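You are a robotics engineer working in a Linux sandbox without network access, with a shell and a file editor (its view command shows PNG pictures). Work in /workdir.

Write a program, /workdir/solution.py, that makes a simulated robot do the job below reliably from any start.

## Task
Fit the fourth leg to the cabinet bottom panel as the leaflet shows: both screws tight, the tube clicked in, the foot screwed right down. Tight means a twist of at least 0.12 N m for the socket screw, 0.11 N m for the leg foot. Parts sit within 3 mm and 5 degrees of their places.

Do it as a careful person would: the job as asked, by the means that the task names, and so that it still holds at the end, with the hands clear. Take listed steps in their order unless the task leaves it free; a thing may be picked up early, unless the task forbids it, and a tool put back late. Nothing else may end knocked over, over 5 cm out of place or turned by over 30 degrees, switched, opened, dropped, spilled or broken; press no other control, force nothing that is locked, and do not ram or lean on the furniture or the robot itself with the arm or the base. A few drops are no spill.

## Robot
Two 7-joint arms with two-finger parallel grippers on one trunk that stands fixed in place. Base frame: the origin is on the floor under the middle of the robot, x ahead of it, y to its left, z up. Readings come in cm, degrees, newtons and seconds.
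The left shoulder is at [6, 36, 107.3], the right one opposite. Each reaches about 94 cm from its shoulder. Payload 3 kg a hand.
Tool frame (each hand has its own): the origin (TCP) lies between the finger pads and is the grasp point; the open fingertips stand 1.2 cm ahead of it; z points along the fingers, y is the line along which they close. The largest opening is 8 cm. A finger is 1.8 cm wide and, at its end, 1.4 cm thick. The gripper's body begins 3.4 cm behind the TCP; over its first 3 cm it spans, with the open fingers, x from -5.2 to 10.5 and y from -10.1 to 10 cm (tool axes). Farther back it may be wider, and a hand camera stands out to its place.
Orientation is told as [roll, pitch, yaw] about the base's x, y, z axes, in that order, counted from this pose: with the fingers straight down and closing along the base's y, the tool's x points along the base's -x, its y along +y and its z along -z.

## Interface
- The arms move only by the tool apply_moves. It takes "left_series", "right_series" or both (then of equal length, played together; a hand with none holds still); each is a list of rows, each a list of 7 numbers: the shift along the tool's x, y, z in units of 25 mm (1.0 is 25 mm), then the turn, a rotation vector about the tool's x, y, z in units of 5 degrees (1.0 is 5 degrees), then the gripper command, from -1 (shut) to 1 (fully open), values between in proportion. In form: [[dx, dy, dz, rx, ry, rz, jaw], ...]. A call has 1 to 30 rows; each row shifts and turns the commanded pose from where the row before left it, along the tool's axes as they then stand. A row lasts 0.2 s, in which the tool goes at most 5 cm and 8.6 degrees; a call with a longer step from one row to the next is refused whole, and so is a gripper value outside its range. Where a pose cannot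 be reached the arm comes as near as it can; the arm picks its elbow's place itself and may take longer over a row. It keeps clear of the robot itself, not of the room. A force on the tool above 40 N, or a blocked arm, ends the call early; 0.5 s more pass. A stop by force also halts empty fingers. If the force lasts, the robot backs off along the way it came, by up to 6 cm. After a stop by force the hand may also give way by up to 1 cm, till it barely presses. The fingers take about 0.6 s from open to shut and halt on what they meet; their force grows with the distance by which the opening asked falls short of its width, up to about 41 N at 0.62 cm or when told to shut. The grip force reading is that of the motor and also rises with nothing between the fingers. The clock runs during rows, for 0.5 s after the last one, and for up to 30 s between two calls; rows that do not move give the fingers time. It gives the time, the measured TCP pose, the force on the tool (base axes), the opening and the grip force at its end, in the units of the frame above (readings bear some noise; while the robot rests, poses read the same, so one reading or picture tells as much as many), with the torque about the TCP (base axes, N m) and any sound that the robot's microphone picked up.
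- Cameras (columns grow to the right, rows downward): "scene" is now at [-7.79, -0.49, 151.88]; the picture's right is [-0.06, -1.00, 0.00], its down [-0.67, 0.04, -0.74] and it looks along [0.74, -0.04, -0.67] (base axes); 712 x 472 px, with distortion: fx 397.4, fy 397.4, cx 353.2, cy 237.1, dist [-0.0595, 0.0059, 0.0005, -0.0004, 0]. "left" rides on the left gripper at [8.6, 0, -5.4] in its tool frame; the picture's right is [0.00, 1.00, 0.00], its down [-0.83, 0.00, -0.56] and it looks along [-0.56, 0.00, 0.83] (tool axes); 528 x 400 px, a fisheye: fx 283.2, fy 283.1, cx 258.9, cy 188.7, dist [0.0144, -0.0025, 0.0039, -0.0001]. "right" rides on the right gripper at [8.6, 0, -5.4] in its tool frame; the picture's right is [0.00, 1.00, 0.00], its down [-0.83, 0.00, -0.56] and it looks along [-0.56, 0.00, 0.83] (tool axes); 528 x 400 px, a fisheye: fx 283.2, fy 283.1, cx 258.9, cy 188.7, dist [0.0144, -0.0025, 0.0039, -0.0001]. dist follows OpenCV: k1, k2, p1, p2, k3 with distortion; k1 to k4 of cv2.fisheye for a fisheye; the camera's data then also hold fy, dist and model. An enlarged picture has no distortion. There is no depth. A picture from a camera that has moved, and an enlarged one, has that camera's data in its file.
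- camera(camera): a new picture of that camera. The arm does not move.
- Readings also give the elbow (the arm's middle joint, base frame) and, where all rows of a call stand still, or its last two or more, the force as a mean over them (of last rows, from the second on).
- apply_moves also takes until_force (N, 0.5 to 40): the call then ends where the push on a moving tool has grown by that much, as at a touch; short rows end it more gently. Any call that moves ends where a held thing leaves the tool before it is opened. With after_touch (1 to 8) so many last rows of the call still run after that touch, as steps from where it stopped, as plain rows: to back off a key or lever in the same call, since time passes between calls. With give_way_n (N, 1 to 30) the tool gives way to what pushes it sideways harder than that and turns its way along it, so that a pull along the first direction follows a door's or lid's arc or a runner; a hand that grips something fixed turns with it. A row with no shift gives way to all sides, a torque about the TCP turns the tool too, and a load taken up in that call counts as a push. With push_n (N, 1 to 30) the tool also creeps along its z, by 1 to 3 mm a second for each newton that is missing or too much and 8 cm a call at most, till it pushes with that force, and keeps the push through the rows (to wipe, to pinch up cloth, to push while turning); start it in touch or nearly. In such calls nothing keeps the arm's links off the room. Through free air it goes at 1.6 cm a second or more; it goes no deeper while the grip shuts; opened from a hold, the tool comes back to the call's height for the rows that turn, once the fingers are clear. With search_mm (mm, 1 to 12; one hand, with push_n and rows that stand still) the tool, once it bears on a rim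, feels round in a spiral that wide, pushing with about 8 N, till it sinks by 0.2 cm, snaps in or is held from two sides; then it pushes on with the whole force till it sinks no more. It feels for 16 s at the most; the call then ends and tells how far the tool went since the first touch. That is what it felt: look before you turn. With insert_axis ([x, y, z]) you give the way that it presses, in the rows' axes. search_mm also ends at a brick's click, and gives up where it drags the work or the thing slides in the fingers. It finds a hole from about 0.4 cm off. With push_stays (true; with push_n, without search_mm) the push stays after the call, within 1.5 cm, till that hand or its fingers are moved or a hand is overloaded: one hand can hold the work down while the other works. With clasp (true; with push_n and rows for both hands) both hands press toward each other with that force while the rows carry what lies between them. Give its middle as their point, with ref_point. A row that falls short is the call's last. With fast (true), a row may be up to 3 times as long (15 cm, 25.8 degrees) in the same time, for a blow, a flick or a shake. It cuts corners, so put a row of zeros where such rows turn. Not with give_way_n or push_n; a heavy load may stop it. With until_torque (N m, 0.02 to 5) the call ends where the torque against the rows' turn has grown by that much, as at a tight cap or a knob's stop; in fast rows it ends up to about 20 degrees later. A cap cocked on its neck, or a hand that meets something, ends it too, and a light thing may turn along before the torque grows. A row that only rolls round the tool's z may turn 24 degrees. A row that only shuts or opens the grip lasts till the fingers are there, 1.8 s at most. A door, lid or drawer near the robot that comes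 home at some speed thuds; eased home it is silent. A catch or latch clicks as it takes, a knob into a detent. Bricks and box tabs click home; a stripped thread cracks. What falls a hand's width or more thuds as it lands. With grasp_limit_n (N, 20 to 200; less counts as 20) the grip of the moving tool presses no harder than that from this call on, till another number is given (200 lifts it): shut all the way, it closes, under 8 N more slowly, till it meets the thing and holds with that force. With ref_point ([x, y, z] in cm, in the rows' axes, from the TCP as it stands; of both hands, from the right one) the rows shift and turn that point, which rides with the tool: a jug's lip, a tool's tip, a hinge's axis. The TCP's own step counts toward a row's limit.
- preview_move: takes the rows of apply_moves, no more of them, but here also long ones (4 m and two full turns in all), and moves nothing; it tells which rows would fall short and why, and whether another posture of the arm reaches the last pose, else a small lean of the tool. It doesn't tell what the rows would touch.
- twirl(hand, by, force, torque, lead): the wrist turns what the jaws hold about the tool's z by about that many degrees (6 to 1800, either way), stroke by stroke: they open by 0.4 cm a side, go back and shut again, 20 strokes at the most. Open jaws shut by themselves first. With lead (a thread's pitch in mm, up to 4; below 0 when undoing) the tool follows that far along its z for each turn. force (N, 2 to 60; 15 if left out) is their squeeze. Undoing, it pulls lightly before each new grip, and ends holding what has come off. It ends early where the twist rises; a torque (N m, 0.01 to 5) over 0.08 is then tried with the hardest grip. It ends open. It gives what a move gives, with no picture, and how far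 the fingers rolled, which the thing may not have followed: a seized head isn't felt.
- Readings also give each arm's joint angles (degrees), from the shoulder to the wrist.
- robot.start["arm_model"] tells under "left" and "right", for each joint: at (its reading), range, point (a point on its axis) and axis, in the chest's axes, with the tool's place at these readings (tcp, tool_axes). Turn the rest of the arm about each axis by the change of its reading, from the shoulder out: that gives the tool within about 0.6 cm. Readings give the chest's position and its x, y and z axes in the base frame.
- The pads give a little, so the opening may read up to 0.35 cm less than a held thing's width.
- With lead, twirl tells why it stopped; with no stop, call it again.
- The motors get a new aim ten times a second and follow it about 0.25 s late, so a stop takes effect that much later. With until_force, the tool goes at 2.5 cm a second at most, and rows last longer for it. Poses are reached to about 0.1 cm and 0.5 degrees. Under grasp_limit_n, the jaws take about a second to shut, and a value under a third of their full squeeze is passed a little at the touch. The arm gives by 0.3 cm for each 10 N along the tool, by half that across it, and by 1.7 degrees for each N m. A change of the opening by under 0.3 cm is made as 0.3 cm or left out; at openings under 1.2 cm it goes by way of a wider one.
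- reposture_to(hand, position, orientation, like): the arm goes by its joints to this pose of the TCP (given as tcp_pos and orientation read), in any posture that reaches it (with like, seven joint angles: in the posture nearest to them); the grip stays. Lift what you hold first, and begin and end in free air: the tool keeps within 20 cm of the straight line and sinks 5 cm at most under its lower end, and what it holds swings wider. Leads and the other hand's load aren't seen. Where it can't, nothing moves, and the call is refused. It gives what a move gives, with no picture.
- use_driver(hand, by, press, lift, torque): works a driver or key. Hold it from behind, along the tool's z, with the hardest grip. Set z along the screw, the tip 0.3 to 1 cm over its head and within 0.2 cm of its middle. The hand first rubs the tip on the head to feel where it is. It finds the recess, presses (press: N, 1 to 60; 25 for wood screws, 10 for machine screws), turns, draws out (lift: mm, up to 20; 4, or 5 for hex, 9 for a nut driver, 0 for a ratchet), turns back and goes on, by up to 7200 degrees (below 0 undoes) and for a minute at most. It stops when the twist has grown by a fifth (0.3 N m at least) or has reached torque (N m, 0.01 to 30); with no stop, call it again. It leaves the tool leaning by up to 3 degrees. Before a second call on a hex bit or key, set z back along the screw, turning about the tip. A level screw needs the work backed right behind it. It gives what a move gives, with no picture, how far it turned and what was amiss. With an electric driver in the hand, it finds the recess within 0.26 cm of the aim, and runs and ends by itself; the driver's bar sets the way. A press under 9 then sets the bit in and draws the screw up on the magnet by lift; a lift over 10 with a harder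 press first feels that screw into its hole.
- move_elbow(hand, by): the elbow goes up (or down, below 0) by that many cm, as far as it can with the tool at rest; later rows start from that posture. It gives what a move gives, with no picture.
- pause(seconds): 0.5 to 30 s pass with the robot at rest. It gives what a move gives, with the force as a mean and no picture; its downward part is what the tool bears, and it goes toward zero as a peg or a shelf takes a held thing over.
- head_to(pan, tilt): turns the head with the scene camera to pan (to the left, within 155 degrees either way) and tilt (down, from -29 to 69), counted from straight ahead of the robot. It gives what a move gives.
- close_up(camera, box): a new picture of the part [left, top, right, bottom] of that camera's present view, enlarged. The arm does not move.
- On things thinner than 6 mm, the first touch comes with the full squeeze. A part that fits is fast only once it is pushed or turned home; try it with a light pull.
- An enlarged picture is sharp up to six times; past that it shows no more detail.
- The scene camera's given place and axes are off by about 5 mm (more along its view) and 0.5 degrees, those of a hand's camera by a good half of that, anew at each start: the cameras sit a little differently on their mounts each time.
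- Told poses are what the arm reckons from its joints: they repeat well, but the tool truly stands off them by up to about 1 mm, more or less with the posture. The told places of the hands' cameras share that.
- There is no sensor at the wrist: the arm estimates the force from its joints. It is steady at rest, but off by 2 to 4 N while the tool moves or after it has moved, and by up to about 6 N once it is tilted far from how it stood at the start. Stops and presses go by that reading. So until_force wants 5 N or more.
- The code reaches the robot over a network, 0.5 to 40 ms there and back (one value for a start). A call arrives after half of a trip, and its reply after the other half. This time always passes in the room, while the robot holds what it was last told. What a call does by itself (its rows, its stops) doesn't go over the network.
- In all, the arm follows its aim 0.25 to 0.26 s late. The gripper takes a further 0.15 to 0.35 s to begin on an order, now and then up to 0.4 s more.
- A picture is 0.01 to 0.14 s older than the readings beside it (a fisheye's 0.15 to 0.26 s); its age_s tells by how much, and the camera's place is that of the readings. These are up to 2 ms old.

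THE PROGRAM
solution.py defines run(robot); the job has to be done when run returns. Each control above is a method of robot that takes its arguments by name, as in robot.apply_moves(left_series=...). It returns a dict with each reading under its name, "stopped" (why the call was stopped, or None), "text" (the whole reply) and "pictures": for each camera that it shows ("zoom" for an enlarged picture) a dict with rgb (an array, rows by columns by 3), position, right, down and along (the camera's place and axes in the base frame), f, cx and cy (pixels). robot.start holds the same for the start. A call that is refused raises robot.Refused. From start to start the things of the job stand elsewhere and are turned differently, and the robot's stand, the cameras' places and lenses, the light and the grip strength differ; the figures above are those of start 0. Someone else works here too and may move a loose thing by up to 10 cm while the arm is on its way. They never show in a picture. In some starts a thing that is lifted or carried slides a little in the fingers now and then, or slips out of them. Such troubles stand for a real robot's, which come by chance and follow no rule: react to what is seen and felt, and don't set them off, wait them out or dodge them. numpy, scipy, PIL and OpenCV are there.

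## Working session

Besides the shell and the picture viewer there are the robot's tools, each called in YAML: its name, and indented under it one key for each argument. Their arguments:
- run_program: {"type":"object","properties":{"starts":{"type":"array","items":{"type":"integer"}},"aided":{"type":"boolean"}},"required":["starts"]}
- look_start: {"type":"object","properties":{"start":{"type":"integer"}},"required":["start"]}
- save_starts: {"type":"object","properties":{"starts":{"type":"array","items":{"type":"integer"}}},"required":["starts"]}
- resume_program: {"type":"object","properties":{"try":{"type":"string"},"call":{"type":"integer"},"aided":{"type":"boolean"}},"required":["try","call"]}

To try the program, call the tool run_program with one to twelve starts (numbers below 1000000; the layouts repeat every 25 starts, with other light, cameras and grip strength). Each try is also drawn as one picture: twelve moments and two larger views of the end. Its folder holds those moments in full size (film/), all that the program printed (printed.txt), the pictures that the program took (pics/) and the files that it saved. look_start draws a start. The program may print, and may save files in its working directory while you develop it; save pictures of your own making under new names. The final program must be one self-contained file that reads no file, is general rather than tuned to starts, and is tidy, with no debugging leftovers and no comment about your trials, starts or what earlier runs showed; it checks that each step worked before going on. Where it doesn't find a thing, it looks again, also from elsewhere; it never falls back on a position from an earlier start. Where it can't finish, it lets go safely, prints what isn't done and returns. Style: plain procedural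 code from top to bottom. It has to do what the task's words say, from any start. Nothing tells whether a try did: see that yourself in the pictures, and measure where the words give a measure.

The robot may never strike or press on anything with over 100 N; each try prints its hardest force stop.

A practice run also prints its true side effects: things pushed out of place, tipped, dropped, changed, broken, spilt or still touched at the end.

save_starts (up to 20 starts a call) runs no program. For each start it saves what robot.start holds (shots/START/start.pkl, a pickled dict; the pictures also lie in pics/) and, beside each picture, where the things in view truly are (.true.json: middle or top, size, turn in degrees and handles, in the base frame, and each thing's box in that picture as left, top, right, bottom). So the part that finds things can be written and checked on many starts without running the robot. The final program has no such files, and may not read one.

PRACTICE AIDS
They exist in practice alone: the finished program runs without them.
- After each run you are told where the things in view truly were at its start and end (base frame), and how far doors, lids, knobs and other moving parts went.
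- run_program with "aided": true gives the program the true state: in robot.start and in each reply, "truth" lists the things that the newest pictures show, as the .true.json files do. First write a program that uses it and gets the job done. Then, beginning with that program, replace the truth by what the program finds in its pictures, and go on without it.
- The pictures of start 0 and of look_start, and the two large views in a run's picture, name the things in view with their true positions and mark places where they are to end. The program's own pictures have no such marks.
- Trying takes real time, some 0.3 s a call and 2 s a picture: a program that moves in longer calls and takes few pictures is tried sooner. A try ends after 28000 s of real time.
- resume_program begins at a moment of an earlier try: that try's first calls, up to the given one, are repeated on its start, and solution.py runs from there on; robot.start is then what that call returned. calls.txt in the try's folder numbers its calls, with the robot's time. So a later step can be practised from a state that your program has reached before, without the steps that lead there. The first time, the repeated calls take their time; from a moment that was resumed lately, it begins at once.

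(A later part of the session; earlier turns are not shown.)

```bash
cd /workdir; wc -l src/*.py; cat src/a_shapes.py src/b_vision.py
```

```text
   204 src/a_shapes.py
   462 src/b_vision.py
   310 src/c_motion.py
   380 src/d_looking.py
   506 src/e_handling.py
   508 src/f_job.py
  2370 total
"""Fit the fourth levelling leg to the cabinet bottom panel.

The left hand assembles: socket, two screws, tube, foot. The right hand fetches what the
left one cannot reach. Things are found by fitting their shapes to the pictures.
Lengths are in cm and angles in degrees; a pose is a 4 x 4 matrix in the base frame.
"""
import contextlib
import functools
import heapq
import itertools

import cv2
import numpy as np
from scipy.optimize import least_squares, minimize
from scipy.spatial.transform import Rotation

# ---------------------------------------------------------------- poses

X, Y, Z = np.eye(3)
inv = np.linalg.inv
norm = np.linalg.norm


def unit(vector):
    return np.asarray(vector, float) / max(norm(vector), 1e-9)


def shift(x=0.0, y=0.0, z=0.0):
    pose = np.eye(4)
    pose[:3, 3] = x, y, z
    return pose


def turn(axis, angle=1.0):
    """Turn about the axis by the angle times the axis' length."""
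    pose = np.eye(4)
    pose[:3, :3] = cv2.Rodrigues(np.radians(angle) * np.asarray(axis, float))[0]
    return pose


def turn_vector(pose):
    return np.degrees(Rotation.from_matrix(pose[:3, :3]).as_rotvec())


def swing(source, target):
    """The smallest turn that takes one direction to another."""
    return turn(unit(np.cross(source, target)), angle_between(source, target))


def angle_between(a, b):
    return np.degrees(np.arctan2(norm(np.cross(a, b)), np.dot(a, b)))


def apply(pose, points):
    return np.asarray(points) @ pose[:3, :3].T + pose[:3, 3]


def about(point, motion):
    """The motion, taken about the given point instead of the origin."""
    return shift(*point) @ motion @ shift(*-np.asarray(point))


def heading(vector):
    return np.degrees(np.arctan2(vector[1], vector[0]))


def wrap(angle, period=360):
    return (angle + period / 2) % period - period / 2


def distance(a, b):
    return norm(a[:3, 3] - b[:3, 3])


def turn_between(a, b):
    return norm(turn_vector(inv(a) @ b))


def grid(x_range, y_range, step):
    return np.mgrid[x_range[0]:x_range[1]:step, y_range[0]:y_range[1]:step].reshape(2, -1).T


# ---------------------------------------------------------------- shapes

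TABLE = 74.0
PANEL_TOP = 1.9
SEAT = shift(12.2, -8.75, PANEL_TOP)          # the free socket's place on the panel
FITTED = [(-12.2, -8.75), (-12.2, 8.75), (12.2, 8.75)]
PEG_HOLES = [(0, -1.2, 0), (0, 1.2, 0)]
SCREW_HOLES = [(-3.3, 0, 0), (3.3, 0, 0)]
SCREW_STANDS = [(-2.5, 0, 2.2), (2.5, 0, 2.2)]  # where the screws' tips are in their block
PEG, PLATE, BOSS = 0.9, 0.5, 2.6              # heights of the socket, from the underside of its plate
TUBE_LENGTH, FOOT_HEIGHT, SCREW_LENGTH, DRIVER_LENGTH = 7.5, 4.1, 2.1, 22.0
THREAD_LENGTH = 1.8
TUBE_TOP = PLATE + TUBE_LENGTH                # heights of a fitted leg over the panel
LEG_HEIGHT = TUBE_TOP + FOOT_HEIGHT - THREAD_LENGTH


def slab(colour, length, width, bottom, top, corner=0.0, x=0.0, y=0.0):
    """A box with rounded upright edges, with points on its edges and points inside it."""
    middle = np.array([x, y, (bottom + top) / 2])
    half = np.array([length, width, top - bottom]) / 2
    rim = []
    for quarter, signs in enumerate(((1, 1), (-1, 1), (-1, -1), (1, -1))):
        for angle in np.linspace(0, np.pi / 2, 7 if corner else 1) + quarter * np.pi / 2:
            rim.append((half[:2] - corner) * signs + corner * np.array([np.cos(angle), np.sin(angle)]))
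    edges = np.array([(*point, z) for point in rim for z in (-half[2], half[2])])
    steps = [np.linspace(-1, 1, int(min(2 + size / 1.5, 7))) * max(size - 0.25 - 0.3 * corner, 0) for size in half]
    inner = np.unique(list(itertools.product(*steps)), axis=0)
    return dict(colour=colour, middle=middle, half=half, corner=corner, outline=edges + middle, inner=inner + middle)


def rod(colour, diameter, bottom, top, x=0.0, y=0.0):
    return slab(colour, diameter, diameter, bottom, top, diameter / 2, x, y)


def board(side, face, length, width, height):
    return [slab(side, length, width, 0, height), slab(face, length, width, height - 0.01, height)]


def leg(x=0.0, y=0.0, z=0.0):
    """Plate, boss, tube and foot of a fitted leg."""
    return [slab('black', 8.8, 4.8, z, z + PLATE, 0.8, x, y), rod('black', 4.1, z + PLATE, z + BOSS, x, y),
            rod('any', 3.4, z + BOSS, z + TUBE_TOP, x, y), rod('black', 5.1, z + LEG_HEIGHT - 1.2, z + LEG_HEIGHT, x, y)]


# Each thing is a list of parts, stacked along its z. The socket's origin is under its
# plate, the driver's and the screw's at the tip, the foot's at the end of its stud. The tube's
# origin is its middle, and its z points to the countersunk end, which takes the foot.
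SHAPES = {
    'panel': board('any', 'white', 37, 28, PANEL_TOP) + [part for x, y in FITTED for part in leg(x, y, PANEL_TOP)],
    'driver': [rod('any', 0.6, 0, 8), rod('any', 2.0, 8, 9), rod('black', 3.0, 9, 11),
               slab('red', 4.1, 4.1, 11.1, DRIVER_LENGTH - 0.2, 0.7)],
    'tool block': board('wood', 'lit wood', 10.5, 7, 7),
    'parts block': board('wood', 'lit wood', 22, 6, 3),
    'screw block': board('wood', 'lit wood', 10, 5, 3),
    'screwdriver': [rod('any', 0.6, -15.7, -4.7), rod('orange', 2.5, -5.3, -3.3),
                    rod('orange', 2.9, 3.1, 4.7), rod('black', 3.1, -3.3, 3.1)],
    'socket': leg()[:2],
    'foot': [rod('black', 1.6, 0, 0.2), rod('black', 2.05, 0.2, THREAD_LENGTH), rod('black', 2.9, THREAD_LENGTH, 2.9),
             rod('black', 5.26, 2.9, 3.75), rod('black', 5.0, 3.75, FOOT_HEIGHT)],
    'tube': [rod('grey', 3.4, -TUBE_LENGTH / 2, TUBE_LENGTH / 2)],
    'screw': [rod('steel', 0.38, 0, 0.15), rod('steel', 0.57, 0.15, 1.6),
              rod('steel', 1.05, 1.6, 1.95), rod('steel', 0.87, 1.95, SCREW_LENGTH)],
}

# The end of the driver, with its point.
BIT = [rod('any', 0.55, 0.8, 2.5), rod('any', 0.65, 2.5, 4.0)]
BIT[0]['outline'] = np.vstack([BIT[0]['outline'], (0, 0, 0)])

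# The edges, as radius and depth, that show on the tube's two ends.
COUNTERSUNK_END = [(1.7, 0), (1.28, 0), (1.175, 0.12)]
CHAMFERED_END = [(1.6, 0), (1.175, 0)]

# The ways in which each thing rests on a level top, before it is turned about the upright and shifted.
LEVEL = np.eye(4)
STANCES = {
    'panel': [LEVEL],
    'driver': [shift(z=0.6), shift(x=-14, z=2.05) @ turn(Y, 90)],
    'tool block': [LEVEL],
    'parts block': [LEVEL],
    'screw block': [LEVEL],
    'screwdriver': [shift(z=1.5) @ turn(Y, 90)],
    'socket': [shift(z=0.95) @ turn(Y, 12.5), shift(z=PEG)],
    'foot': [LEVEL, shift(x=-2, z=0.85) @ turn(Y, 60), shift(x=-2, z=2.5) @ turn(Y, 90),
             shift(z=FOOT_HEIGHT) @ turn(Y, 180)],
    'tube': [shift(z=1.7) @ turn(Y, 90), shift(z=TUBE_LENGTH / 2)],
    'screw': [shift(x=-1.17, z=0.24) @ turn(Y, 80), shift(z=SCREW_LENGTH) @ turn(Y, 180)],
}


def outline(parts, pose=LEVEL):
    return apply(pose, np.vstack([part['outline'] for part in parts]))


def middle(parts, pose=LEVEL):
    points = outline(parts)
    return apply(pose, (points.min(0) + points.max(0)) / 2)


def skin(parts, step=1.7):
    """Points spread over the parts' surfaces."""
    points = []
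    for part in parts:
        half, corner = part['half'], part['corner']
        box = np.array(list(itertools.product(*[np.linspace(-size, size, int(2 * size / step) + 2) for size in half])))
        box = box[np.isclose(np.abs(box), half).any(1)]
        core = np.clip(box[:, :2], corner - half[:2], half[:2] - corner)
        beyond = box[:, :2] - core
        box[:, :2] = core + beyond * corner / np.maximum(norm(beyond, axis=1, keepdims=True), corner + 1e-9)
        points.append(box + part['middle'])
    return np.vstack(points)


def gaps(points, parts, pose):
    """Each point's distance from the parts; below zero inside them."""
    local = apply(inv(pose), points)[:, None]
    corners = np.array([part['corner'] for part in parts])
    out = np.abs(local - [part['middle'] for part in parts]) - [part['half'] for part in parts]
    x, y, z = out[..., 0] + corners, out[..., 1] + corners, out[..., 2]
    side = np.hypot(np.maximum(x, 0), np.maximum(y, 0)) + np.minimum(np.maximum(x, y), 0) - corners
    return (np.hypot(np.maximum(side, 0), np.maximum(z, 0)) + np.minimum(np.maximum(side, z), 0)).min(1)


# ---------------------------------------------------------------- pictures

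def camera_pose(picture):
    pose = shift(*picture['position'])
    pose[:3, :3] = Rotation.from_matrix(np.transpose([picture[key] for key in ('right', 'down', 'along')])).as_matrix()
    return pose


def project(view, points):
    local = (np.asarray(points) - view['pose'][:3, 3]) @ view['pose'][:3, :3]
    return local[..., :2] / np.maximum(local[..., 2:], 0.5) * view['f'] + view['centre']


def back_project(view, pixels, height):
    """The points at that height which show at the pixels."""
    flat = (np.atleast_2d(pixels) - view['centre']) / view['f']
    rays = np.c_[flat, np.ones(len(flat))] @ view['pose'][:3, :3].T
    eye = view['pose'][:3, 3]
    return eye + rays * ((height - eye[2]) / np.minimum(rays[:, 2:], -1e-3))


def in_picture(view, points, border=0):
    pixels = project(view, points)
    return np.all((pixels >= border) & (pixels < np.array(view['light'].shape[::-1]) - 1 - border), axis=-1)


def make_view(picture):
    """An enlarged picture with its camera: grey values, and logarithms of brightness and of two colour ratios."""
    rgb = cv2.GaussianBlur(picture['rgb'].astype(np.float32), (0, 0), 1.0)
    colour = np.log(rgb + 4)
    return dict(pose=camera_pose(picture), f=picture['f'], centre=np.array([picture['cx'], picture['cy']]),
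                grey=rgb.mean(2), hidden=np.zeros(rgb.shape[:2], bool),
                light=colour.mean(2), warm=colour[..., 0] - colour[..., 2], red=colour[..., 0] - colour[..., 1])


def sample(image, pixels):
    pixels = np.asarray(pixels, np.float32)
    flat = pixels.reshape(-1, pixels.shape[-2], 2)
    values = cv2.remap(np.asarray(image, np.float32), flat, None, cv2.INTER_LINEAR, borderMode=cv2.BORDER_REPLICATE)
    return values.reshape(pixels.shape[:-1])


def pixels_per_cm(view, point):
    return view['f'] / ((point - view['pose'][:3, 3]) @ view['pose'][:3, 2])


def above(values, level, softness):
    return np.clip((values - level) / softness, -1, 1)


def colour_evidence(view, panel):
    """For each colour, how much each pixel speaks for it (1) or against it (-1).

    Colours are judged against the blue table top, which takes out the light's strength and cast.
    Where the white panel, whose mask is given, fills much of the picture, the table's colour is inferred from it.
    """
    if panel.mean() > 0.4:
        ground, offsets = panel, (0.85, 0.32, 0.155)
    else:
        smooth = cv2.blur(view['warm'], (7, 7))
        lit = (view['light'] > np.median(view['light'][~panel]) - 0.7) & ~view['hidden']
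        ground, offsets = lit & (smooth < np.percentile(smooth[lit], 4) + 0.08), (0, 0, 0)
    light, warm, red = (view[key] - np.median(view[key][ground]) + offset for key, offset in zip(('light', 'warm', 'red'), offsets))
    table = np.minimum(-above(cv2.blur(warm, (3, 3)), 0.115, 0.05), above(light, -1.3, 0.2))
    plain = np.minimum(-table, np.maximum(-above(warm, 0.52, 0.1), -above(light, -1.3, 0.2)))
    tinted = above(warm, 0.58, 0.1)
    wood = np.minimum(tinted, -above(red, 0.56, 0.06))
    evidence = {
        'white': np.minimum(plain, above(light, 0.42, 0.1)),
        'grey': np.minimum.reduce([plain, -above(light, 0.5, 0.1), np.maximum(above(light, -0.45, 0.15), 0.6)]),
        'black': np.minimum(plain, -above(light, -0.15, 0.15)),
        'wood': np.minimum(wood, 0.7 - 0.3 * above(light, 0.1, 0.15)),
        'lit wood': np.minimum(wood, 0.5 + 0.5 * above(light, 0.1, 0.15)),
        'orange': np.minimum.reduce([tinted, above(red, 0.5, 0.05), -above(red, 1.0, 0.1)]),
        'red': above(red, 1.0, 0.15),
        'steel': np.minimum(-tinted, above(light, -0.3, 0.2)),
    }
    # Another thing may stand in front, so only bare table speaks fully against a colour.
    evidence = {key: np.maximum(value, -0.65 - 0.35 * table) for key, value in evidence.items()}
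    evidence.update(any=-0.3 * table, table=table)
    return {key: value * ~view['hidden'] for key, value in evidence.items()}


def paint(view, parts, pose):
    """The picture region that the parts cover, and for each of its pixels the number of the part."""
    outlines = [project(view, apply(pose, part['outline'])) for part in parts]
    size = view['light'].shape[::-1]
    low = np.clip(np.min([points.min(0) for points in outlines], 0), 0, np.subtract(size, 1)).astype(int)
    high = np.clip(np.max([points.max(0) for points in outlines], 0) + 2, low + 1, size).astype(int)
    labels = np.zeros((high - low)[::-1], np.uint8)
    eye = (view['pose'][:3, 3] - pose[:3, 3]) @ pose[:3, 2]
    for index in np.argsort([-abs(part['middle'][2] - eye) for part in parts]):
        hull = cv2.convexHull(np.round(np.clip(outlines[index] - low, -3e4, 3e4) * 16).astype(np.int32))
        cv2.fillConvexPoly(labels, hull, int(index) + 1, shift=4)
    return (slice(low[1], high[1]), slice(low[0], high[0])), labels


def agreement(view, evidence, parts, pose):
    """The evidence summed over the shape's picture, and the area that this picture has."""
    region, labels = paint(view, parts, pose)
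    total = area = 0.0
    for number, part in enumerate(parts, 1):
        mask = (labels == number).view(np.uint8)
        count = cv2.countNonZero(mask)
        total += count * cv2.mean(evidence[part['colour']][region], mask)[0]
        area += count * (part['colour'] != 'any')
    return total, max(area, 1.0)


def silhouette(view, parts, pose, margin=0):
    region, labels = paint(view, parts, pose)
    mask = np.zeros(view['light'].shape, np.uint8)
    mask[region] = labels > 0
    return cv2.dilate(mask, np.ones((2 * margin + 1,) * 2, np.uint8)) > 0


def refine(view, evidence, parts, posed, steps, tolerance=0.02, stiffness=0.0):
    """Fit the shape, whose pose is posed(values). Gives the pose and the share of it that agrees."""
    steps = np.array(steps, float)
    area = agreement(view, evidence, parts, posed(0 * steps))[1]

    def misfit(values):
        return stiffness * values @ values - agreement(view, evidence, parts, posed(values * steps))[0] / area

    values = 0 * steps
    for size in (1.0, 0.3):
        simplex = values + size * np.vstack([0 * steps, np.eye(len(steps))])
        values = minimize(misfit, values, method='Nelder-Mead', options=dict(
            initial_simplex=simplex, xatol=tolerance, fatol=1.0, maxfev=60 * len(steps))).x
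    total, area = agreement(view, evidence, parts, posed(values * steps))
    return posed(values * steps), total / area


def slid(pose):
    """The poses that a thing takes when it is shifted and turned on a level top."""
    return lambda values: shift(*values[:2]) @ about(pose[:3, 3], turn(Z, values[2])) @ pose
< truncated lines 349-404 >
...] * (1 - share) + part['outline'][end] * share)
                normals.append(unit([edge[1], -edge[0]]))
    if not points:
        return points, normals
    points, normals = np.array(points), np.array(normals)
    covered = silhouette(view, parts, pose) | view['hidden']
    beside = project(view, apply(pose, points)) + 3 * normals
    visible = in_picture(view, apply(pose, points), 8) & (sample(covered, beside) < 0.5)
    return points[visible], normals[visible]


def fit_outline(view, parts, posed, spreads, reaches):
    """Fit a shape's outline to the edges of something dark on a light ground.

    The pose is posed(values), and the values are expected within their spreads. One more value is the
    width by which all edges seem to lie too far out. Gives the pose and the share of the outline that is on an edge.
    """
    spreads = np.r_[spreads, 0.03]
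    values = np.zeros(len(spreads))
    scale = pixels_per_cm(view, middle(parts, posed(values)))
    for reach in reaches:
        points, normals = rim_points(view, parts, posed(values))
        if len(points) < 12:
            return posed(values), 0.0
        pixels = project(view, apply(posed(values), points))
        offsets = np.arange(-int(reach * scale) - 2, int(reach * scale) + 3)
        slopes = np.gradient(sample(view['grey'], pixels[:, None] + offsets[:, None] * normals[:, None]), axis=1)
        peaks = np.maximum(slopes - 0.7 * slopes.max(1, keepdims=True), 0)
        peaks *= np.abs(offsets - offsets[slopes.argmax(1), None]) < 5
        edges = pixels + normals * (peaks @ offsets / (peaks.sum(1) + 1e-6))[:, None]
        strong = slopes.max(1) > max(0.25 * np.percentile(slopes.max(1), 80), 1.0)

        def misses(values):
            return np.sum((project(view, apply(posed(values), points)) - edges) * normals, axis=1)[strong] / scale + values[-1]

        def residuals(values):
            bounded = np.arctan(misses(values) / (0.15 * reach)) * 0.15 * reach
            return np.r_[bounded / (0.004 * np.sqrt(len(points))), values / spreads]

        values = least_squares(residuals, values, x_scale=spreads).x
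    return posed(values), np.sum(np.abs(misses(values)) < 0.04) / len(points)


def find_tip(view, pose):
    """Lay the outline of the driver's bit on its faint edges. Gives the tip's place and the mean contrast."""
    points, normals = rim_points(view, BIT, pose)
    shifts = grid((-1.6, 1.6), (-1.6, 1.6), 0.02) * pixels_per_cm(view, pose[:3, 3])
    spots = project(view, apply(pose, points)) + shifts[:, None]
    contrast = sample(view['light'], spots + 3 * normals) - sample(view['light'], spots - 3 * normals)
    contrast = np.clip(contrast, -0.1, 0.1).mean(1)
    return back_project(view, project(view, pose[:3, 3]) + shifts[contrast.argmax()], pose[2, 3])[0], contrast.max()


def fit_tube_end(view, end, rings):
    """Lay the tube's flanks and the rings (radius, depth) of one end on the picture's edges. Gives their mean contrast."""
    eye = apply(inv(end), view['pose'][:3, 3])
    facing = np.arctan2(eye[1], eye[0])
    points, ways = [], []
    for (radius, depth), angle in itertools.product(rings, np.radians(np.arange(0, 360, 6))):
        if not depth or np.cos(angle) < -0.3:
            points.append([radius * np.cos(facing + angle), radius * np.sin(facing + angle), -depth])
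            ways.append([-np.sin(facing + angle), np.cos(facing + angle), 0])
    for side, depth in itertools.product((-1, 1), np.arange(0.3, 2.3, 0.07)):
        angle = facing + side * np.arccos(min(1.7 / norm(eye[:2]), 1))
        points.append([1.7 * np.cos(angle), 1.7 * np.sin(angle), -depth])
        ways.append(Z)
    along = project(view, apply(end, np.add(points, 0.01 * np.array(ways)))) - project(view, apply(end, points))
    normals = along[:, ::-1] * [1, -1] / norm(along, axis=1, keepdims=True)
    scale = pixels_per_cm(view, end[:3, 3])

    def contrast(images, pixels, reach):
        light, warm = (sample(image, pixels + reach * normals) - sample(image, pixels - reach * normals) for image in images)
        return np.tanh(np.hypot(light, 2 * warm) / 0.15).mean(-1)

    def pixels(values):
        return project(view, apply(shift(*view['pose'][:3, :3] @ values[:3]) @ end @ turn([*values[3:], 0], 10), points))

    values, best = np.zeros(5), 0.0
    for reach in (0.06, 0.035, 0.02):
        images = [cv2.GaussianBlur(view[key], (0, 0), 0.6 * reach * scale) for key in ('light', 'warm')]
        if not best:
            shifts = grid((-1.3, 1.3), (-1.3, 1.3), 0.04)
            values[:2] = shifts[contrast(images, pixels(values) + scale * shifts[:, None], reach * scale).argmax()]
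        simplex = values + reach * np.vstack([np.zeros(5), np.diag([1, 1, 6, 3, 3])])
        fit = minimize(lambda values: -contrast(images, pixels(values), reach * scale), values,
                       method='Nelder-Mead', options=dict(initial_simplex=simplex, xatol=0.003, fatol=1.0))
        values, best = fit.x, -fit.fun
    return best


def round_spots(view, point):
    """The middles and diameters of the round dark spots on the light, level top that the point lies on."""
    size = int(1.8 * pixels_per_cm(view, point)) | 1
    white = cv2.morphologyEx(view['grey'], cv2.MORPH_CLOSE, np.ones((size, size), np.uint8))
    dark = (view['grey'] < 0.65 * white) & (white > 0.4 * white.max()) & ~view['hidden']
    spots = []
    for contour in cv2.findContours(dark.astype(np.uint8), cv2.RETR_LIST, cv2.CHAIN_APPROX_NONE)[0]:
        rim = back_project(view, contour[:, 0], point[2])
        moments = cv2.moments(rim[:, :2].astype(np.float32))
        diameter = 2 * np.sqrt(moments['m00'] / np.pi)
        if 0.35 < diameter < 1.35:
            centre = np.array([moments['m10'] / moments['m00'], moments['m01'] / moments['m00'], point[2]])
            if norm(rim - centre, axis=1).max() < 0.65 * diameter:
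                spots.append((centre, diameter))
    return spots


def find_holes(view, expected):
    """The seat's pose and the pixels of its four holes, or None. The pose is headed like the expected one."""
    spots = round_spots(view, expected[:3, 3])
    pegs, pilots = ([centre for centre, diameter in spots if (diameter > 0.8) == wide] for wide in (True, False))
    for pair, ends in itertools.product(itertools.permutations(pegs, 2), itertools.permutations(pilots, 2)):
        holes = np.array(pair + ends)
        seat = shift(*holes.mean(0)) @ turn(Z, heading(ends[1] - ends[0]))
        if turn_between(seat, expected) < 90 and np.abs(apply(seat, PEG_HOLES + SCREW_HOLES) - holes).max() < 0.25:
            return seat, project(view, holes)
    return None


# ---------------------------------------------------------------- what is where

PLACES = {}                                   # pose of each loose thing that no hand holds
HELD = {}                                     # hand: name of the thing and its pose in the tool frame
LET_GO = {name: [] for name in SHAPES}        # for each thing, the points where it has left a hand
HOMES = {}                                    # where the things belong that have to go back
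DONE = []                                     # the finished parts of the job
TROUBLES = []                                 # what has gone wrong in the present step, since the last slip
EDGES = {}                                    # the table top's near, right and left edge
BACK_EDGE = 101.0                             # the leaflet stands behind this
SEARCH_ORDER = [['panel'], ['driver'], ['tool block'], ['parts block'], ['screw block'],
                ['socket'], ['screwdriver'], ['foot', 'tube']]
THINGS = sum(SEARCH_ORDER, [])


def seat():
    return PLACES['panel'] @ SEAT


def upright(name):
    return PLACES[name][2, 2] > 0.7


def on_table(points, margin):
    x, y = np.asarray(points)[..., 0], np.asarray(points)[..., 1]
    return ((x > EDGES['near'] + margin) & (x < BACK_EDGE)
            & (y > EDGES['right'] + margin) & (y < EDGES['left'] - margin))


def table_evidence(view):
    """Colour evidence without the floor, the walls and the leaflet."""
    panel = np.zeros_like(view['hidden'])
    if 'panel' in PLACES:
        panel = silhouette(view, SHAPES['panel'][1:2], PLACES['panel']) & ~silhouette(view, SHAPES['panel'][2:], PLACES['panel'])
    evidence = colour_evidence(view, panel & ~view['hidden'])
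    rows, columns = np.indices(view['light'].shape)
    ground = back_project(view, np.c_[columns.ravel(), rows.ravel()], TABLE)
    if not EDGES:
        bare = cv2.erode(evidence['table'], np.ones((5, 5))).ravel() > 0.5
        (near, right, _), (_, left, _) = np.percentile(ground[bare], (0.1, 99.9), axis=0)
        EDGES.update(near=near, right=right, left=left)
    outside = ~on_table(ground, -1.0).reshape(rows.shape)
    for key in ('white', 'grey', 'black', 'wood', 'lit wood', 'orange'):
        evidence[key][outside] = np.minimum(evidence[key][outside], -0.2)
    return evidence


def ground_heights(points, name):
    """For each point, the height over the table of the top that the thing would lie on there."""
    heights = np.zeros(len(points))
    for support, height in (('panel', PANEL_TOP), ('parts block', 3 * bool(LET_GO[name]))):
        if support in PLACES and support != name:
            heights[gaps(points * [1, 1, 0] + TABLE * Z, SHAPES[support][:1], PLACES[support]) <= 0.01] = height
    return heights


def possible_rests(name, near, radius):
    """The stances in which the thing could be, each with the spots where it could be so."""
    spots = grid((EDGES['near'], BACK_EDGE), (EDGES['right'], EDGES['left']), 1.4)
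    spots = np.c_[spots, np.full(len(spots), TABLE)]
    if name == 'tool block' and 'driver' in PLACES and upright('driver'):
        near, radius = PLACES['driver'][:3, 3], 3.5
    if near is not None:
        spots = spots[norm(spots[:, :2] - near[:2], axis=1) < radius]
    grounds = spots + np.outer(ground_heights(spots, name), Z) if name in ('foot', 'tube') or LET_GO[name] else spots
    rests = [(stance, grounds) for stance in STANCES[name]]
    if name == 'driver':
        in_block = norm(spots - PLACES['tool block'][:3, 3], axis=1) < 3 if 'tool block' in PLACES else slice(None)
        return [(STANCES[name][0], spots[in_block])] + rests[1:] * bool(LET_GO[name])
    if name == 'socket' and 'parts block' in PLACES:
        off_block = gaps(spots, SHAPES['parts block'], PLACES['parts block'])
        in_holes = [(LEVEL, spots[off_block < 1] + 3 * Z)]
        if not LET_GO[name]:
            return in_holes + [(STANCES[name][0], spots[off_block > 4])]
        if 'panel' in PLACES:
            in_holes.append((LEVEL, grounds[norm(grounds - seat()[:3, 3], axis=1) < 1.5]))
        return in_holes + rests
    return rests


def seek(view, evidence, names, near=None, radius=np.inf):
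    """Search for things that may be taken for each other. Gives the poses that explain the picture best."""
    results = []
    for order in itertools.permutations(names):
        rest = {key: value.copy() for key, value in evidence.items()}
        found, total = {}, 0.0
        for name in order:
            pose, share = search(view, rest, name, possible_rests(name, near, radius))
            if share > 0.25:
                found[name] = pose
                total += agreement(view, rest, SHAPES[name], pose)[0]
                explain(view, rest, name, pose)
        results.append((total, found))
    return max(results, key=lambda result: result[0])[1]


def steel_evidence(view, scale):
    """How much each pixel speaks for a loose screw.

    That is the neutral colour on the table and the blocks, the grey on the panel, and the light on the socket's plate.
    """
    evidence, light = table_evidence(view), view['light']
    steel = np.maximum.reduce([evidence[key] for key in ('white', 'grey', 'black')])
    steel[silhouette(view, SHAPES['panel'][:1], PLACES['panel'], int(0.2 * scale))] = 0
    top = silhouette(view, [slab('any', 36.5, 27.5, PANEL_TOP, PANEL_TOP)], PLACES['panel'])
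    if top.any():
        shade = np.percentile(light[top], 85) - light[top]
        steel[top] = np.minimum(above(shade, 0.4, 0.1), -above(shade, 1.12, 0.1))
    plate = silhouette(view, [slab('any', 8.4, 4.4, PLATE, PLATE, 0.8)], seat())
    sheen = cv2.morphologyEx(light, cv2.MORPH_TOPHAT, np.ones((int(1.6 * scale),) * 2, np.uint8))
    steel[plate] = above(sheen[plate], 0.35, 0.1)
    for operation, size in ((cv2.MORPH_OPEN, 0.22), (cv2.MORPH_CLOSE, 0.4), (cv2.MORPH_OPEN, 0.3)):
        steel = cv2.morphologyEx(steel, operation, cv2.getStructuringElement(cv2.MORPH_ELLIPSE, (int(size * scale) | 1,) * 2))
    return steel * ~view['hidden']


def spot_screw(view, point, least=0.0):
    """The pose of the likeliest fallen screw in a picture about the point, and a score of its likeness.

    With a least score, a screw that stands on its head is looked for too. From afar it is a mere blob, which gets that score.
    """
    scale = pixels_per_cm(view, point)
    steel = steel_evidence(view, scale)
    blobs = dict(view, grey=cv2.GaussianBlur(-50 * steel, (0, 0), 0.04 * scale))
    known = view['hidden'].copy()
    for name, pose in PLACES.items():
        rods = [part for part in SHAPES[name] if part['corner'] == part['half'][0]]
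        if rods and name != 'screw':
            known |= silhouette(view, rods, pose, int(0.4 * scale))
    fits = []
    for contour in cv2.findContours((steel > 0.2).astype(np.uint8), cv2.RETR_LIST, cv2.CHAIN_APPROX_NONE)[0]:
        for height in (3, PANEL_TOP + PLATE, PANEL_TOP, 0):
            rim = back_project(view, contour[:, 0], TABLE + height + 0.4) - 0.4 * Z
            spot = rim.mean(0)
            if room(np.array([spot - 0.1 * Z]), ['screw']) < 0:
                break
        radius = cv2.minEnclosingCircle(rim[:, :2].astype(np.float32))[1]
        whole = in_picture(view, rim + 0.4 * Z, 3).all() and sample(known, contour[:, 0]).mean() < 0.6
        axis = heading(np.linalg.svd(rim - spot, full_matrices=False)[2][0])
        stances = [turn(Z, angle) @ STANCES['screw'][0] for angle in (axis, axis + 180)] * bool(0.7 < radius < 1.9)
        if least and whole and 0.35 < radius < 1.2 and height in (0, PANEL_TOP) and on_table(spot, 1):
            if room(np.array([spot + 1.5 * Z]), ['screw']) > 1.4 and norm(spot[:2] - point[:2]) < 12:
                stances.append(STANCES['screw'][1])
                fits.append((shift(*spot) @ stances[-1], least))
        for stance in stances * bool(whole):
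            pose, edged = fit_outline(blobs, SHAPES['screw'], slid(shift(*spot) @ stance), (0.3, 0.3, 15), (0.4, 0.25))
            if height == PANEL_TOP:
                pose, edged = fit_outline(view, SHAPES['screw'], slid(pose), (0.3, 0.3, 15), (0.2, 0.1))
            fits.append((pose, edged * np.divide(*agreement(view, {'steel': steel / 2 + 0.5}, SHAPES['screw'], pose))))
    return max(fits, key=lambda fit: fit[1], default=(None, 0))
```

```bash
cd /workdir; sed -n 140,205p src/b_vision.py; cat src/c_motion.py
```

```text
    extent = np.ptp(outline(SHAPES[name], pose), axis=0)[:2].max()
    step = min(0.8, extent / 8)
    return refine(view, evidence, SHAPES[name], slid(pose), (step, step, 125 * step / extent), tolerance=0.05)


def search(view, evidence, name, rests):
    """Try the thing in all headings, for each stance at its spots, and refine the best tries."""
    parts = [part for part in SHAPES[name] if part['colour'] != 'any']
    main = max(parts, key=lambda part: len(part['inner']))
    limit = np.array(view['light'].shape[::-1]) - 1

    def votes(part, pose, spots):
        pixels = project(view, spots[:, None] + apply(pose, part['inner']))
        inside = np.all((pixels >= 0) & (pixels <= limit), axis=-1)
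        pixels = np.clip(pixels, 0, limit).astype(int)
        return evidence[part['colour']][pixels[..., 1], pixels[..., 0]] * inside

    fits = []
    for stance, spots in rests:
        spots = spots[np.mean(votes(main, stance, spots) > 0, axis=1) > 0.15]
        tries = []
        for yaw in range(0, 360, 12) if len(spots) else ():
            pose = turn(Z, yaw) @ stance
            scores = np.hstack([votes(part, pose, spots) for part in parts]).mean(1)
            tries += [shift(*spot) @ pose for spot in spots[np.argsort(-scores)[:4]]]
        chosen = []
        for pose in sorted(tries, key=lambda pose: -agreement(view, evidence, SHAPES[name], pose)[0]):
            if len(chosen) < 4 and all(distance(pose, other) > 3 or turn_between(pose, other) > 40 for other in chosen):
                chosen.append(pose)
        fits += [refine_standing(view, evidence, name, pose) for pose in chosen]
    return max(fits, default=(None, -1.0), key=lambda fit: agreement(view, evidence, SHAPES[name], fit[0])[0])


def explain(view, evidence, name, pose):
    """Take the pixels that a thing accounts for out of the evidence for other things."""
    parts = SHAPES[name][2:] if name == 'panel' else SHAPES[name]
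    for colour in {part['colour'] for part in parts}:
        mask = silhouette(view, [part for part in parts if part['colour'] == colour], pose, 2)
        for key in ('wood', 'lit wood') if 'wood' in colour else ('grey', 'black', 'orange'):
            evidence[key][mask] = np.minimum(evidence[key][mask], -0.2)


def rim_points(view, parts, pose):
    """Points on the shape's visible outline, in its own frame, and the outward way at each in the picture."""
    points, normals = [], []
    for part in parts:
        pixels = project(view, apply(pose, part['outline']))
        ring = cv2.convexHull(pixels.astype(np.float32), returnPoints=False).ravel()
        for start, end in zip(ring, np.roll(ring, -1)):
            edge = pixels[end] - pixels[start]
            count = int(norm(edge) / 6 + 0.7)
            for share in (np.arange(count) + 0.5) / max(count, 1):
                points.append(part['outline'][start] * (1 - share) + part['outline'][end] * share)
                normals.append(unit([edge[1], -edge[0]]))
    if not points:
        return points, normals
    points, normals = np.array(points), np.array(normals)
    covered = silhouette(view, parts, pose) | view['hidden']
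    beside = project(view, apply(pose, points)) + 3 * normals
    visible = in_picture(view, apply(pose, points), 8) & (sample(covered, beside) < 0.5)
    return points[visible], normals[visible]


def fit_outline(view, parts, posed, spreads, reaches):
    """Fit a shape's outline to the edges of something dark on a light ground.

# ---------------------------------------------------------------- moving

class Trouble(Exception):
    """A step did not go as it should."""


class Slip(Trouble):
    """The load has left the hand."""


class BlockEmpty(Trouble):
    """No screw stands in the screw block."""


DOWN = turn(Y, 180)                           # the tool with its fingers straight down
SIDE = {'left': 1, 'right': -1}
OTHER = {'left': 'right', 'right': 'left'}
SHOULDER = {hand: np.array([6, 36 * side, 107.3]) for hand, side in SIDE.items()}
REACH = 71.0                                  # from the shoulder to the wrist, with the elbow still bent
HAND_BODY = [slab('any', 4.2, 20.4, -7, -3.4), slab('any', 6.4, 20.4, -11, -7), rod('any', 9.6, -24, -11),
             slab('any', 2.3, 3.6, -8, -4.5, x=-4.15), slab('any', 7.6, 3.2, -8.2, -4.9, x=7.4)]
READINGS = {}                                 # the robot and its latest readings
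OPENING = {'left': 8.0, 'right': 8.0}         # the openings last asked for


def command(name, **arguments):
    robot = READINGS['robot']
    try:
        reply = getattr(robot, name)(**arguments)
    except robot.Refused as refusal:
        raise Trouble(f'{name} was refused: {refusal}')
    READINGS.update(reply)
    return reply


def tool(hand):
    pose = shift(*READINGS[f'{hand}_tcp_pos'])
    pose[:3, :3] = Rotation.from_euler('xyz', READINGS[f'{hand}_orientation'], degrees=True).as_matrix()
    return pose @ DOWN


def width(hand):
    return READINGS[f'{hand}_grip_width']


def pointing(position, yaw=0.0, lean=0.0, roll=0.0):
    """A tool pose. With a lean above zero the camera's side goes down; a roll lowers one finger."""
    return shift(*position) @ turn(Z, yaw) @ turn(X, roll) @ turn(Y, -lean) @ DOWN


def fingers(opening):
    return [slab('any', length, thick, bottom, top, y=side * (opening + thick) / 2) for side in (-1, 1)
            for length, thick, bottom, top in ((1.3, 1.45, 0.8, 1.25), (1.8, 1.45, -0.7, 0.8), (2.0, 2.0, -2, -0.7),
                                               (2.2, 2.6, -3.4, -2))]


@functools.lru_cache(None)
def hand_skin(opening):
    return skin(fingers(opening) + HAND_BODY)


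@functools.lru_cache(None)
def thing_skin(name):
    return skin(SHAPES[name], 1.2)


def room(points, ignore=()):
    """The least distance from the points to the things on the table."""
    least = min(3.0, BACK_EDGE - points[:, 0].max())
    for name, pose in PLACES.items():
        if name not in ignore:
            corners = outline(SHAPES[name], pose)
            near = np.all((points > corners.min(0) - least) & (points < corners.max(0) + least), axis=1)
            if near.any():
                least = min(least, gaps(points[near], SHAPES[name], pose).min())
    return least


def clearance(hand, pose, opening, load=None, ignore=()):
    """The room that a hand and its load have at the pose. The table counts as a little farther off."""
    points = hand_skin(round(opening, 1))
    if load:
        points = np.vstack([points, apply(load[1], thing_skin(load[0]))])
    points = apply(pose, points)
    height = points[:, 2].min() - TABLE
    return min(room(points, ignore), 8 * height)


def stretch(hand, pose):
    """The distance from the shoulder to the wrist."""
    arm = pose[..., :3, 3] - 20.7 * pose[..., :3, 2] - SHOULDER[hand]
    along = np.sum(arm * pose[..., :3, 2], axis=-1)
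    return np.hypot(along, np.sqrt(np.sum(arm * arm, axis=-1) - along ** 2) - 8.8)


def posture(hand, pose, wrist=-45.0):
    """The pose as position, twist and lean, and about the angle that the last joint has in it.

    Of the twists that give this pose, the one is taken that brings the last joint nearest to wrist.
    """
    tilt = swing(-Z, pose[:3, 2])
    twist = heading(-(inv(tilt) @ pose)[:3, 0])
    azimuth = heading(apply(pose, [0, 0, -20.7]) - SHOULDER[hand])
    sideways = turn_vector(tilt) @ turn(Z, azimuth)[:3, 0]
    joint = SIDE[hand] * (twist - azimuth + 0.9 * sideways)
    turns = round((wrist - joint) / 360)
    lean = apply(turn(Z, -twist), turn_vector(tilt))
    return np.r_[pose[:3, 3], twist + 360 * turns * SIDE[hand], lean[:2]], joint + 360 * turns


def present_posture(hand):
    return posture(hand, tool(hand), READINGS[f'{hand}_joint angles'][6])[0]


def posture_pose(values):
    return shift(*values[:3]) @ turn(Z, values[3]) @ turn([*values[4:], 0]) @ DOWN


def effort(hand, pose):
    """A cost for poses near the arm's limits, infinite for those beyond them. After trouble, the wrist may go farther."""
    length = stretch(hand, pose)
    if length > REACH or angle_between(pose[:3, 2], -Z) > 63:
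        return np.inf
    off = abs(posture(hand, pose)[1] + 45)
    return np.inf if off > 146 + 10 * repeats() else max(off - 115, 0) / 15 + 0.5 * max(length - REACH + 2.5, 0) ** 2


def repeats():
    """How often the latest trouble has come in the present step."""
    return TROUBLES.count(TROUBLES[-1]) if TROUBLES else 0


def strain(hand, poses, opening, load=None, ignore=(), needed=0.25):
    """A cost for poses that are hard to reach or have little room, infinite for impossible ones."""
    cost = max(effort(hand, pose) for pose in poses)
    least = 3.0
    for pose in poses:
        if cost == np.inf or least < needed:
            break
        least = min(least, clearance(hand, pose, opening, load, ignore))
    return np.inf if least < needed else cost + 8 * max(1.6 - least, 0) ** 2


def best_first(options, penalty):
    """Go through (cost, option) pairs in the order of cost plus penalty, which is reckoned only as needed."""
    heap = [(cost, number, False, option) for number, (cost, option) in enumerate(options) if cost < np.inf]
    heapq.heapify(heap)
    while heap:
        cost, number, rated, option = heapq.heappop(heap)
        if rated:
            yield cost, option
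        elif (extra := penalty(option)) < np.inf:
            heapq.heappush(heap, (cost + extra, number, True, option))


def detour(hand, pose):
    """A small cost for the way from the hand's present pose."""
    if stretch(hand, pose) > REACH:
        return np.inf
    way = posture(hand, pose)[0] - present_posture(hand)
    return min(norm(way[:3]), 10) / 10 + norm(way[3:]) / 90


def rows_along(hand, poses):
    steps = [inv(start) @ end for start, end in zip([tool(hand)] + poses, poses)]
    return [[*map(float, step[:3, 3] / 2.5), *map(float, turn_vector(step) / 5), OPENING[hand] / 4 - 1]
            for step in steps]


def lose(hand):
    """Note that the load has left the hand. Gives its name."""
    name, in_hand = HELD.pop(hand)
    LET_GO[name].append(middle(SHAPES[name], tool(hand) @ in_hand))
    return name


def follow(hand, rows, **options):
    """Play the rows. Gives the last reply; a stop that was not asked for is trouble."""
    for first in range(0, len(rows), 30):
        reply = command('apply_moves', **{f'{hand}_series': rows[first:first + 30]}, **options)
        stop = reply['stopped'] or ''
        if 'left the tool' in stop and hand in HELD:
            raise Slip(f'the {lose(hand)} slipped out of the {hand} hand')
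        if stop and not options:
            raise Trouble(stop)
        if stop:
            break
    return reply


def move(hand, goal, step=3.0, **options):
    """Go straight to the goal. Gives True if the move was ended by a touch."""
    start = tool(hand)
    way, rotation = goal[:3, 3] - start[:3, 3], turn_vector(goal @ inv(start))
    count = int(max(norm(way) / step, norm(rotation) / 8)) + 1
    poses = [shift(*way * share) @ about(start[:3, 3], turn(rotation, share)) @ start
             for share in np.linspace(0, 1, count + 1)[1:]]
    return bool(follow(hand, rows_along(hand, poses), **options)['stopped'])


def settle(hand, goal):
    """Go to the goal, and correct what the arm's readings show to be left."""
    for _ in range(3):
        move(hand, goal)
        if distance(tool(hand), goal) < 0.1 and turn_between(tool(hand), goal) < 0.6:
            return
    if distance(tool(hand), goal) > 0.3:
        raise Trouble(f'the {hand} hand does not reach its aim')


def set_opening(hand, opening, **options):
    OPENING[hand] = opening
    return follow(hand, [[0, 0, 0, 0, 0, 0, opening / 4 - 1]], **options)


def route(hand, goal, lift):
    """Poses on a way to the goal that rises by lift over the higher end and stays within reach."""
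    start, end = present_posture(hand), posture(hand, goal)[0]
    corners = [start, end]
    if lift is not None:
        top = max(start[2], end[2]) + lift
        corners[1:1] = [np.r_[corner[:2], top, corner[3:]] for corner in (start, end)]
    limit = max(REACH, stretch(hand, tool(hand)))
    poses = []
    for first, last in zip(corners, corners[1:]):
        way = last - first
        count = int(np.ceil(max(norm(way[:3]) / 4.2, norm(way[3:]) / 8)))
        for values in np.linspace(first, last, count + 1)[1:]:
            pose = posture_pose(values)
            inward = unit((SHOULDER[hand] - values[:3]) * [1, 1, 0])
            poses.append(shift(*inward * 1.1 * max(stretch(hand, pose) - limit, 0)) @ pose)
    return poses or [goal]


def within_reach(hand, poses):
    every = len(poses) // 28 + 1
    chosen = poses[every - 1:-2:every] + poses[-2:]
    reply = command('preview_move', **{f'{hand}_series': rows_along(hand, chosen)})
    return f'{hand} hand would fall short' not in reply


def travel(hand, goal, then=()):
    """Go to the goal over or past everything, if the arm can go on from there to the further poses.

    Gives False, without having moved, if there is no such way.
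    """
    opening, load = max(OPENING[hand], width(hand)), HELD.get(hand)
    other = OTHER[hand]
    blocking = [(fingers(width(other)) + HAND_BODY, tool(other))]
    if other in HELD:
        blocking.append((SHAPES[HELD[other][0]], tool(other) @ HELD[other][1]))

    def free(pose):
        points = apply(pose, hand_skin(round(opening, 1)))
        return min([clearance(hand, pose, opening, load)]
                   + [gaps(points, *thing).min() for thing in blocking if distance(pose, tool(other)) < 45])

    def clear(pose, margin):
        aside = [least - 0.3 + 0.15 * norm((pose - end)[:2, 3]) for end, least in ends]
        return free(pose) > min(margin, *aside)

    ends = [(pose, free(pose)) for pose in (tool(hand), goal)]
    previews = 0
    for margin, lift in itertools.product((2.0, 0.7), (None, 0, 3, 6, 10, 14, 19, 25)):
        poses = route(hand, goal, lift)
        # At its ends the hand may be close about something, so the way is checked more finely there.
        by_ends = [shift(*(next_pose - end)[:3, 3] * share) @ end for share in (0.25, 0.6)
                   for (end, _), next_pose in zip(ends, (poses[0], poses[-2:][0]))]
        if previews < 2 and all(clear(pose, margin) for pose in by_ends + poses):
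            previews += 1
            if within_reach(hand, poses + list(then)):
                follow(hand, rows_along(hand, poses))
                if distance(tool(hand), goal) > 1 or turn_between(tool(hand), goal) > 3:
                    move(hand, goal)
                return True
    return False


def go(hand, goal):
    if not travel(hand, goal):
        raise Trouble(f'the {hand} hand finds no way')


def reposture(hand, pose, like):
    """Go to the pose by the joints, through free air, into the posture that is most like the given one."""
    orientation = Rotation.from_matrix((pose @ DOWN)[:3, :3]).as_euler('xyz', degrees=True)
    command('reposture_to', hand=hand, position=pose[:3, 3].tolist(), orientation=orientation.tolist(), like=like)


def park(hand):
    """Take the hand to the side, with its elbow up, out of the other arm's way and out of the head camera's view.

    A load is kept over the table.
    """
    spot = np.array([40, 55 * SIDE[hand], 104])
    if hand in HELD:
        name, in_hand = HELD[hand]
        drop = tool(hand)[2, 3] - outline(SHAPES[name], tool(hand) @ in_hand)[:, 2].min()
        spot = np.array([EDGES['near'] + 12, np.clip(spot[1], EDGES['right'] + 12, EDGES['left'] - 12), TABLE + 17 + drop])
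    if norm(tool(hand)[:3, 3] - spot) > 3:
        _, _, _, twist, *lean = present_posture(hand)
        twist = np.clip(twist * SIDE[hand], -110, 90) * SIDE[hand]
        pose = posture_pose([*spot, twist, *(lean if hand in HELD else (0, 0))])
        arrived = travel(hand, pose)
        if not arrived:
            move(hand, shift(z=max(spot[2] + 6 - tool(hand)[2, 3], 0)) @ tool(hand))
        joints = READINGS[f'{hand}_joint angles']
        if not arrived or max(abs(joints[2]), abs(joints[4])) > 50 and hand not in HELD:
            reposture(hand, pose, [30 * SIDE[hand], -15, 0, 140, 0, 25, posture(hand, pose)[1]])
```

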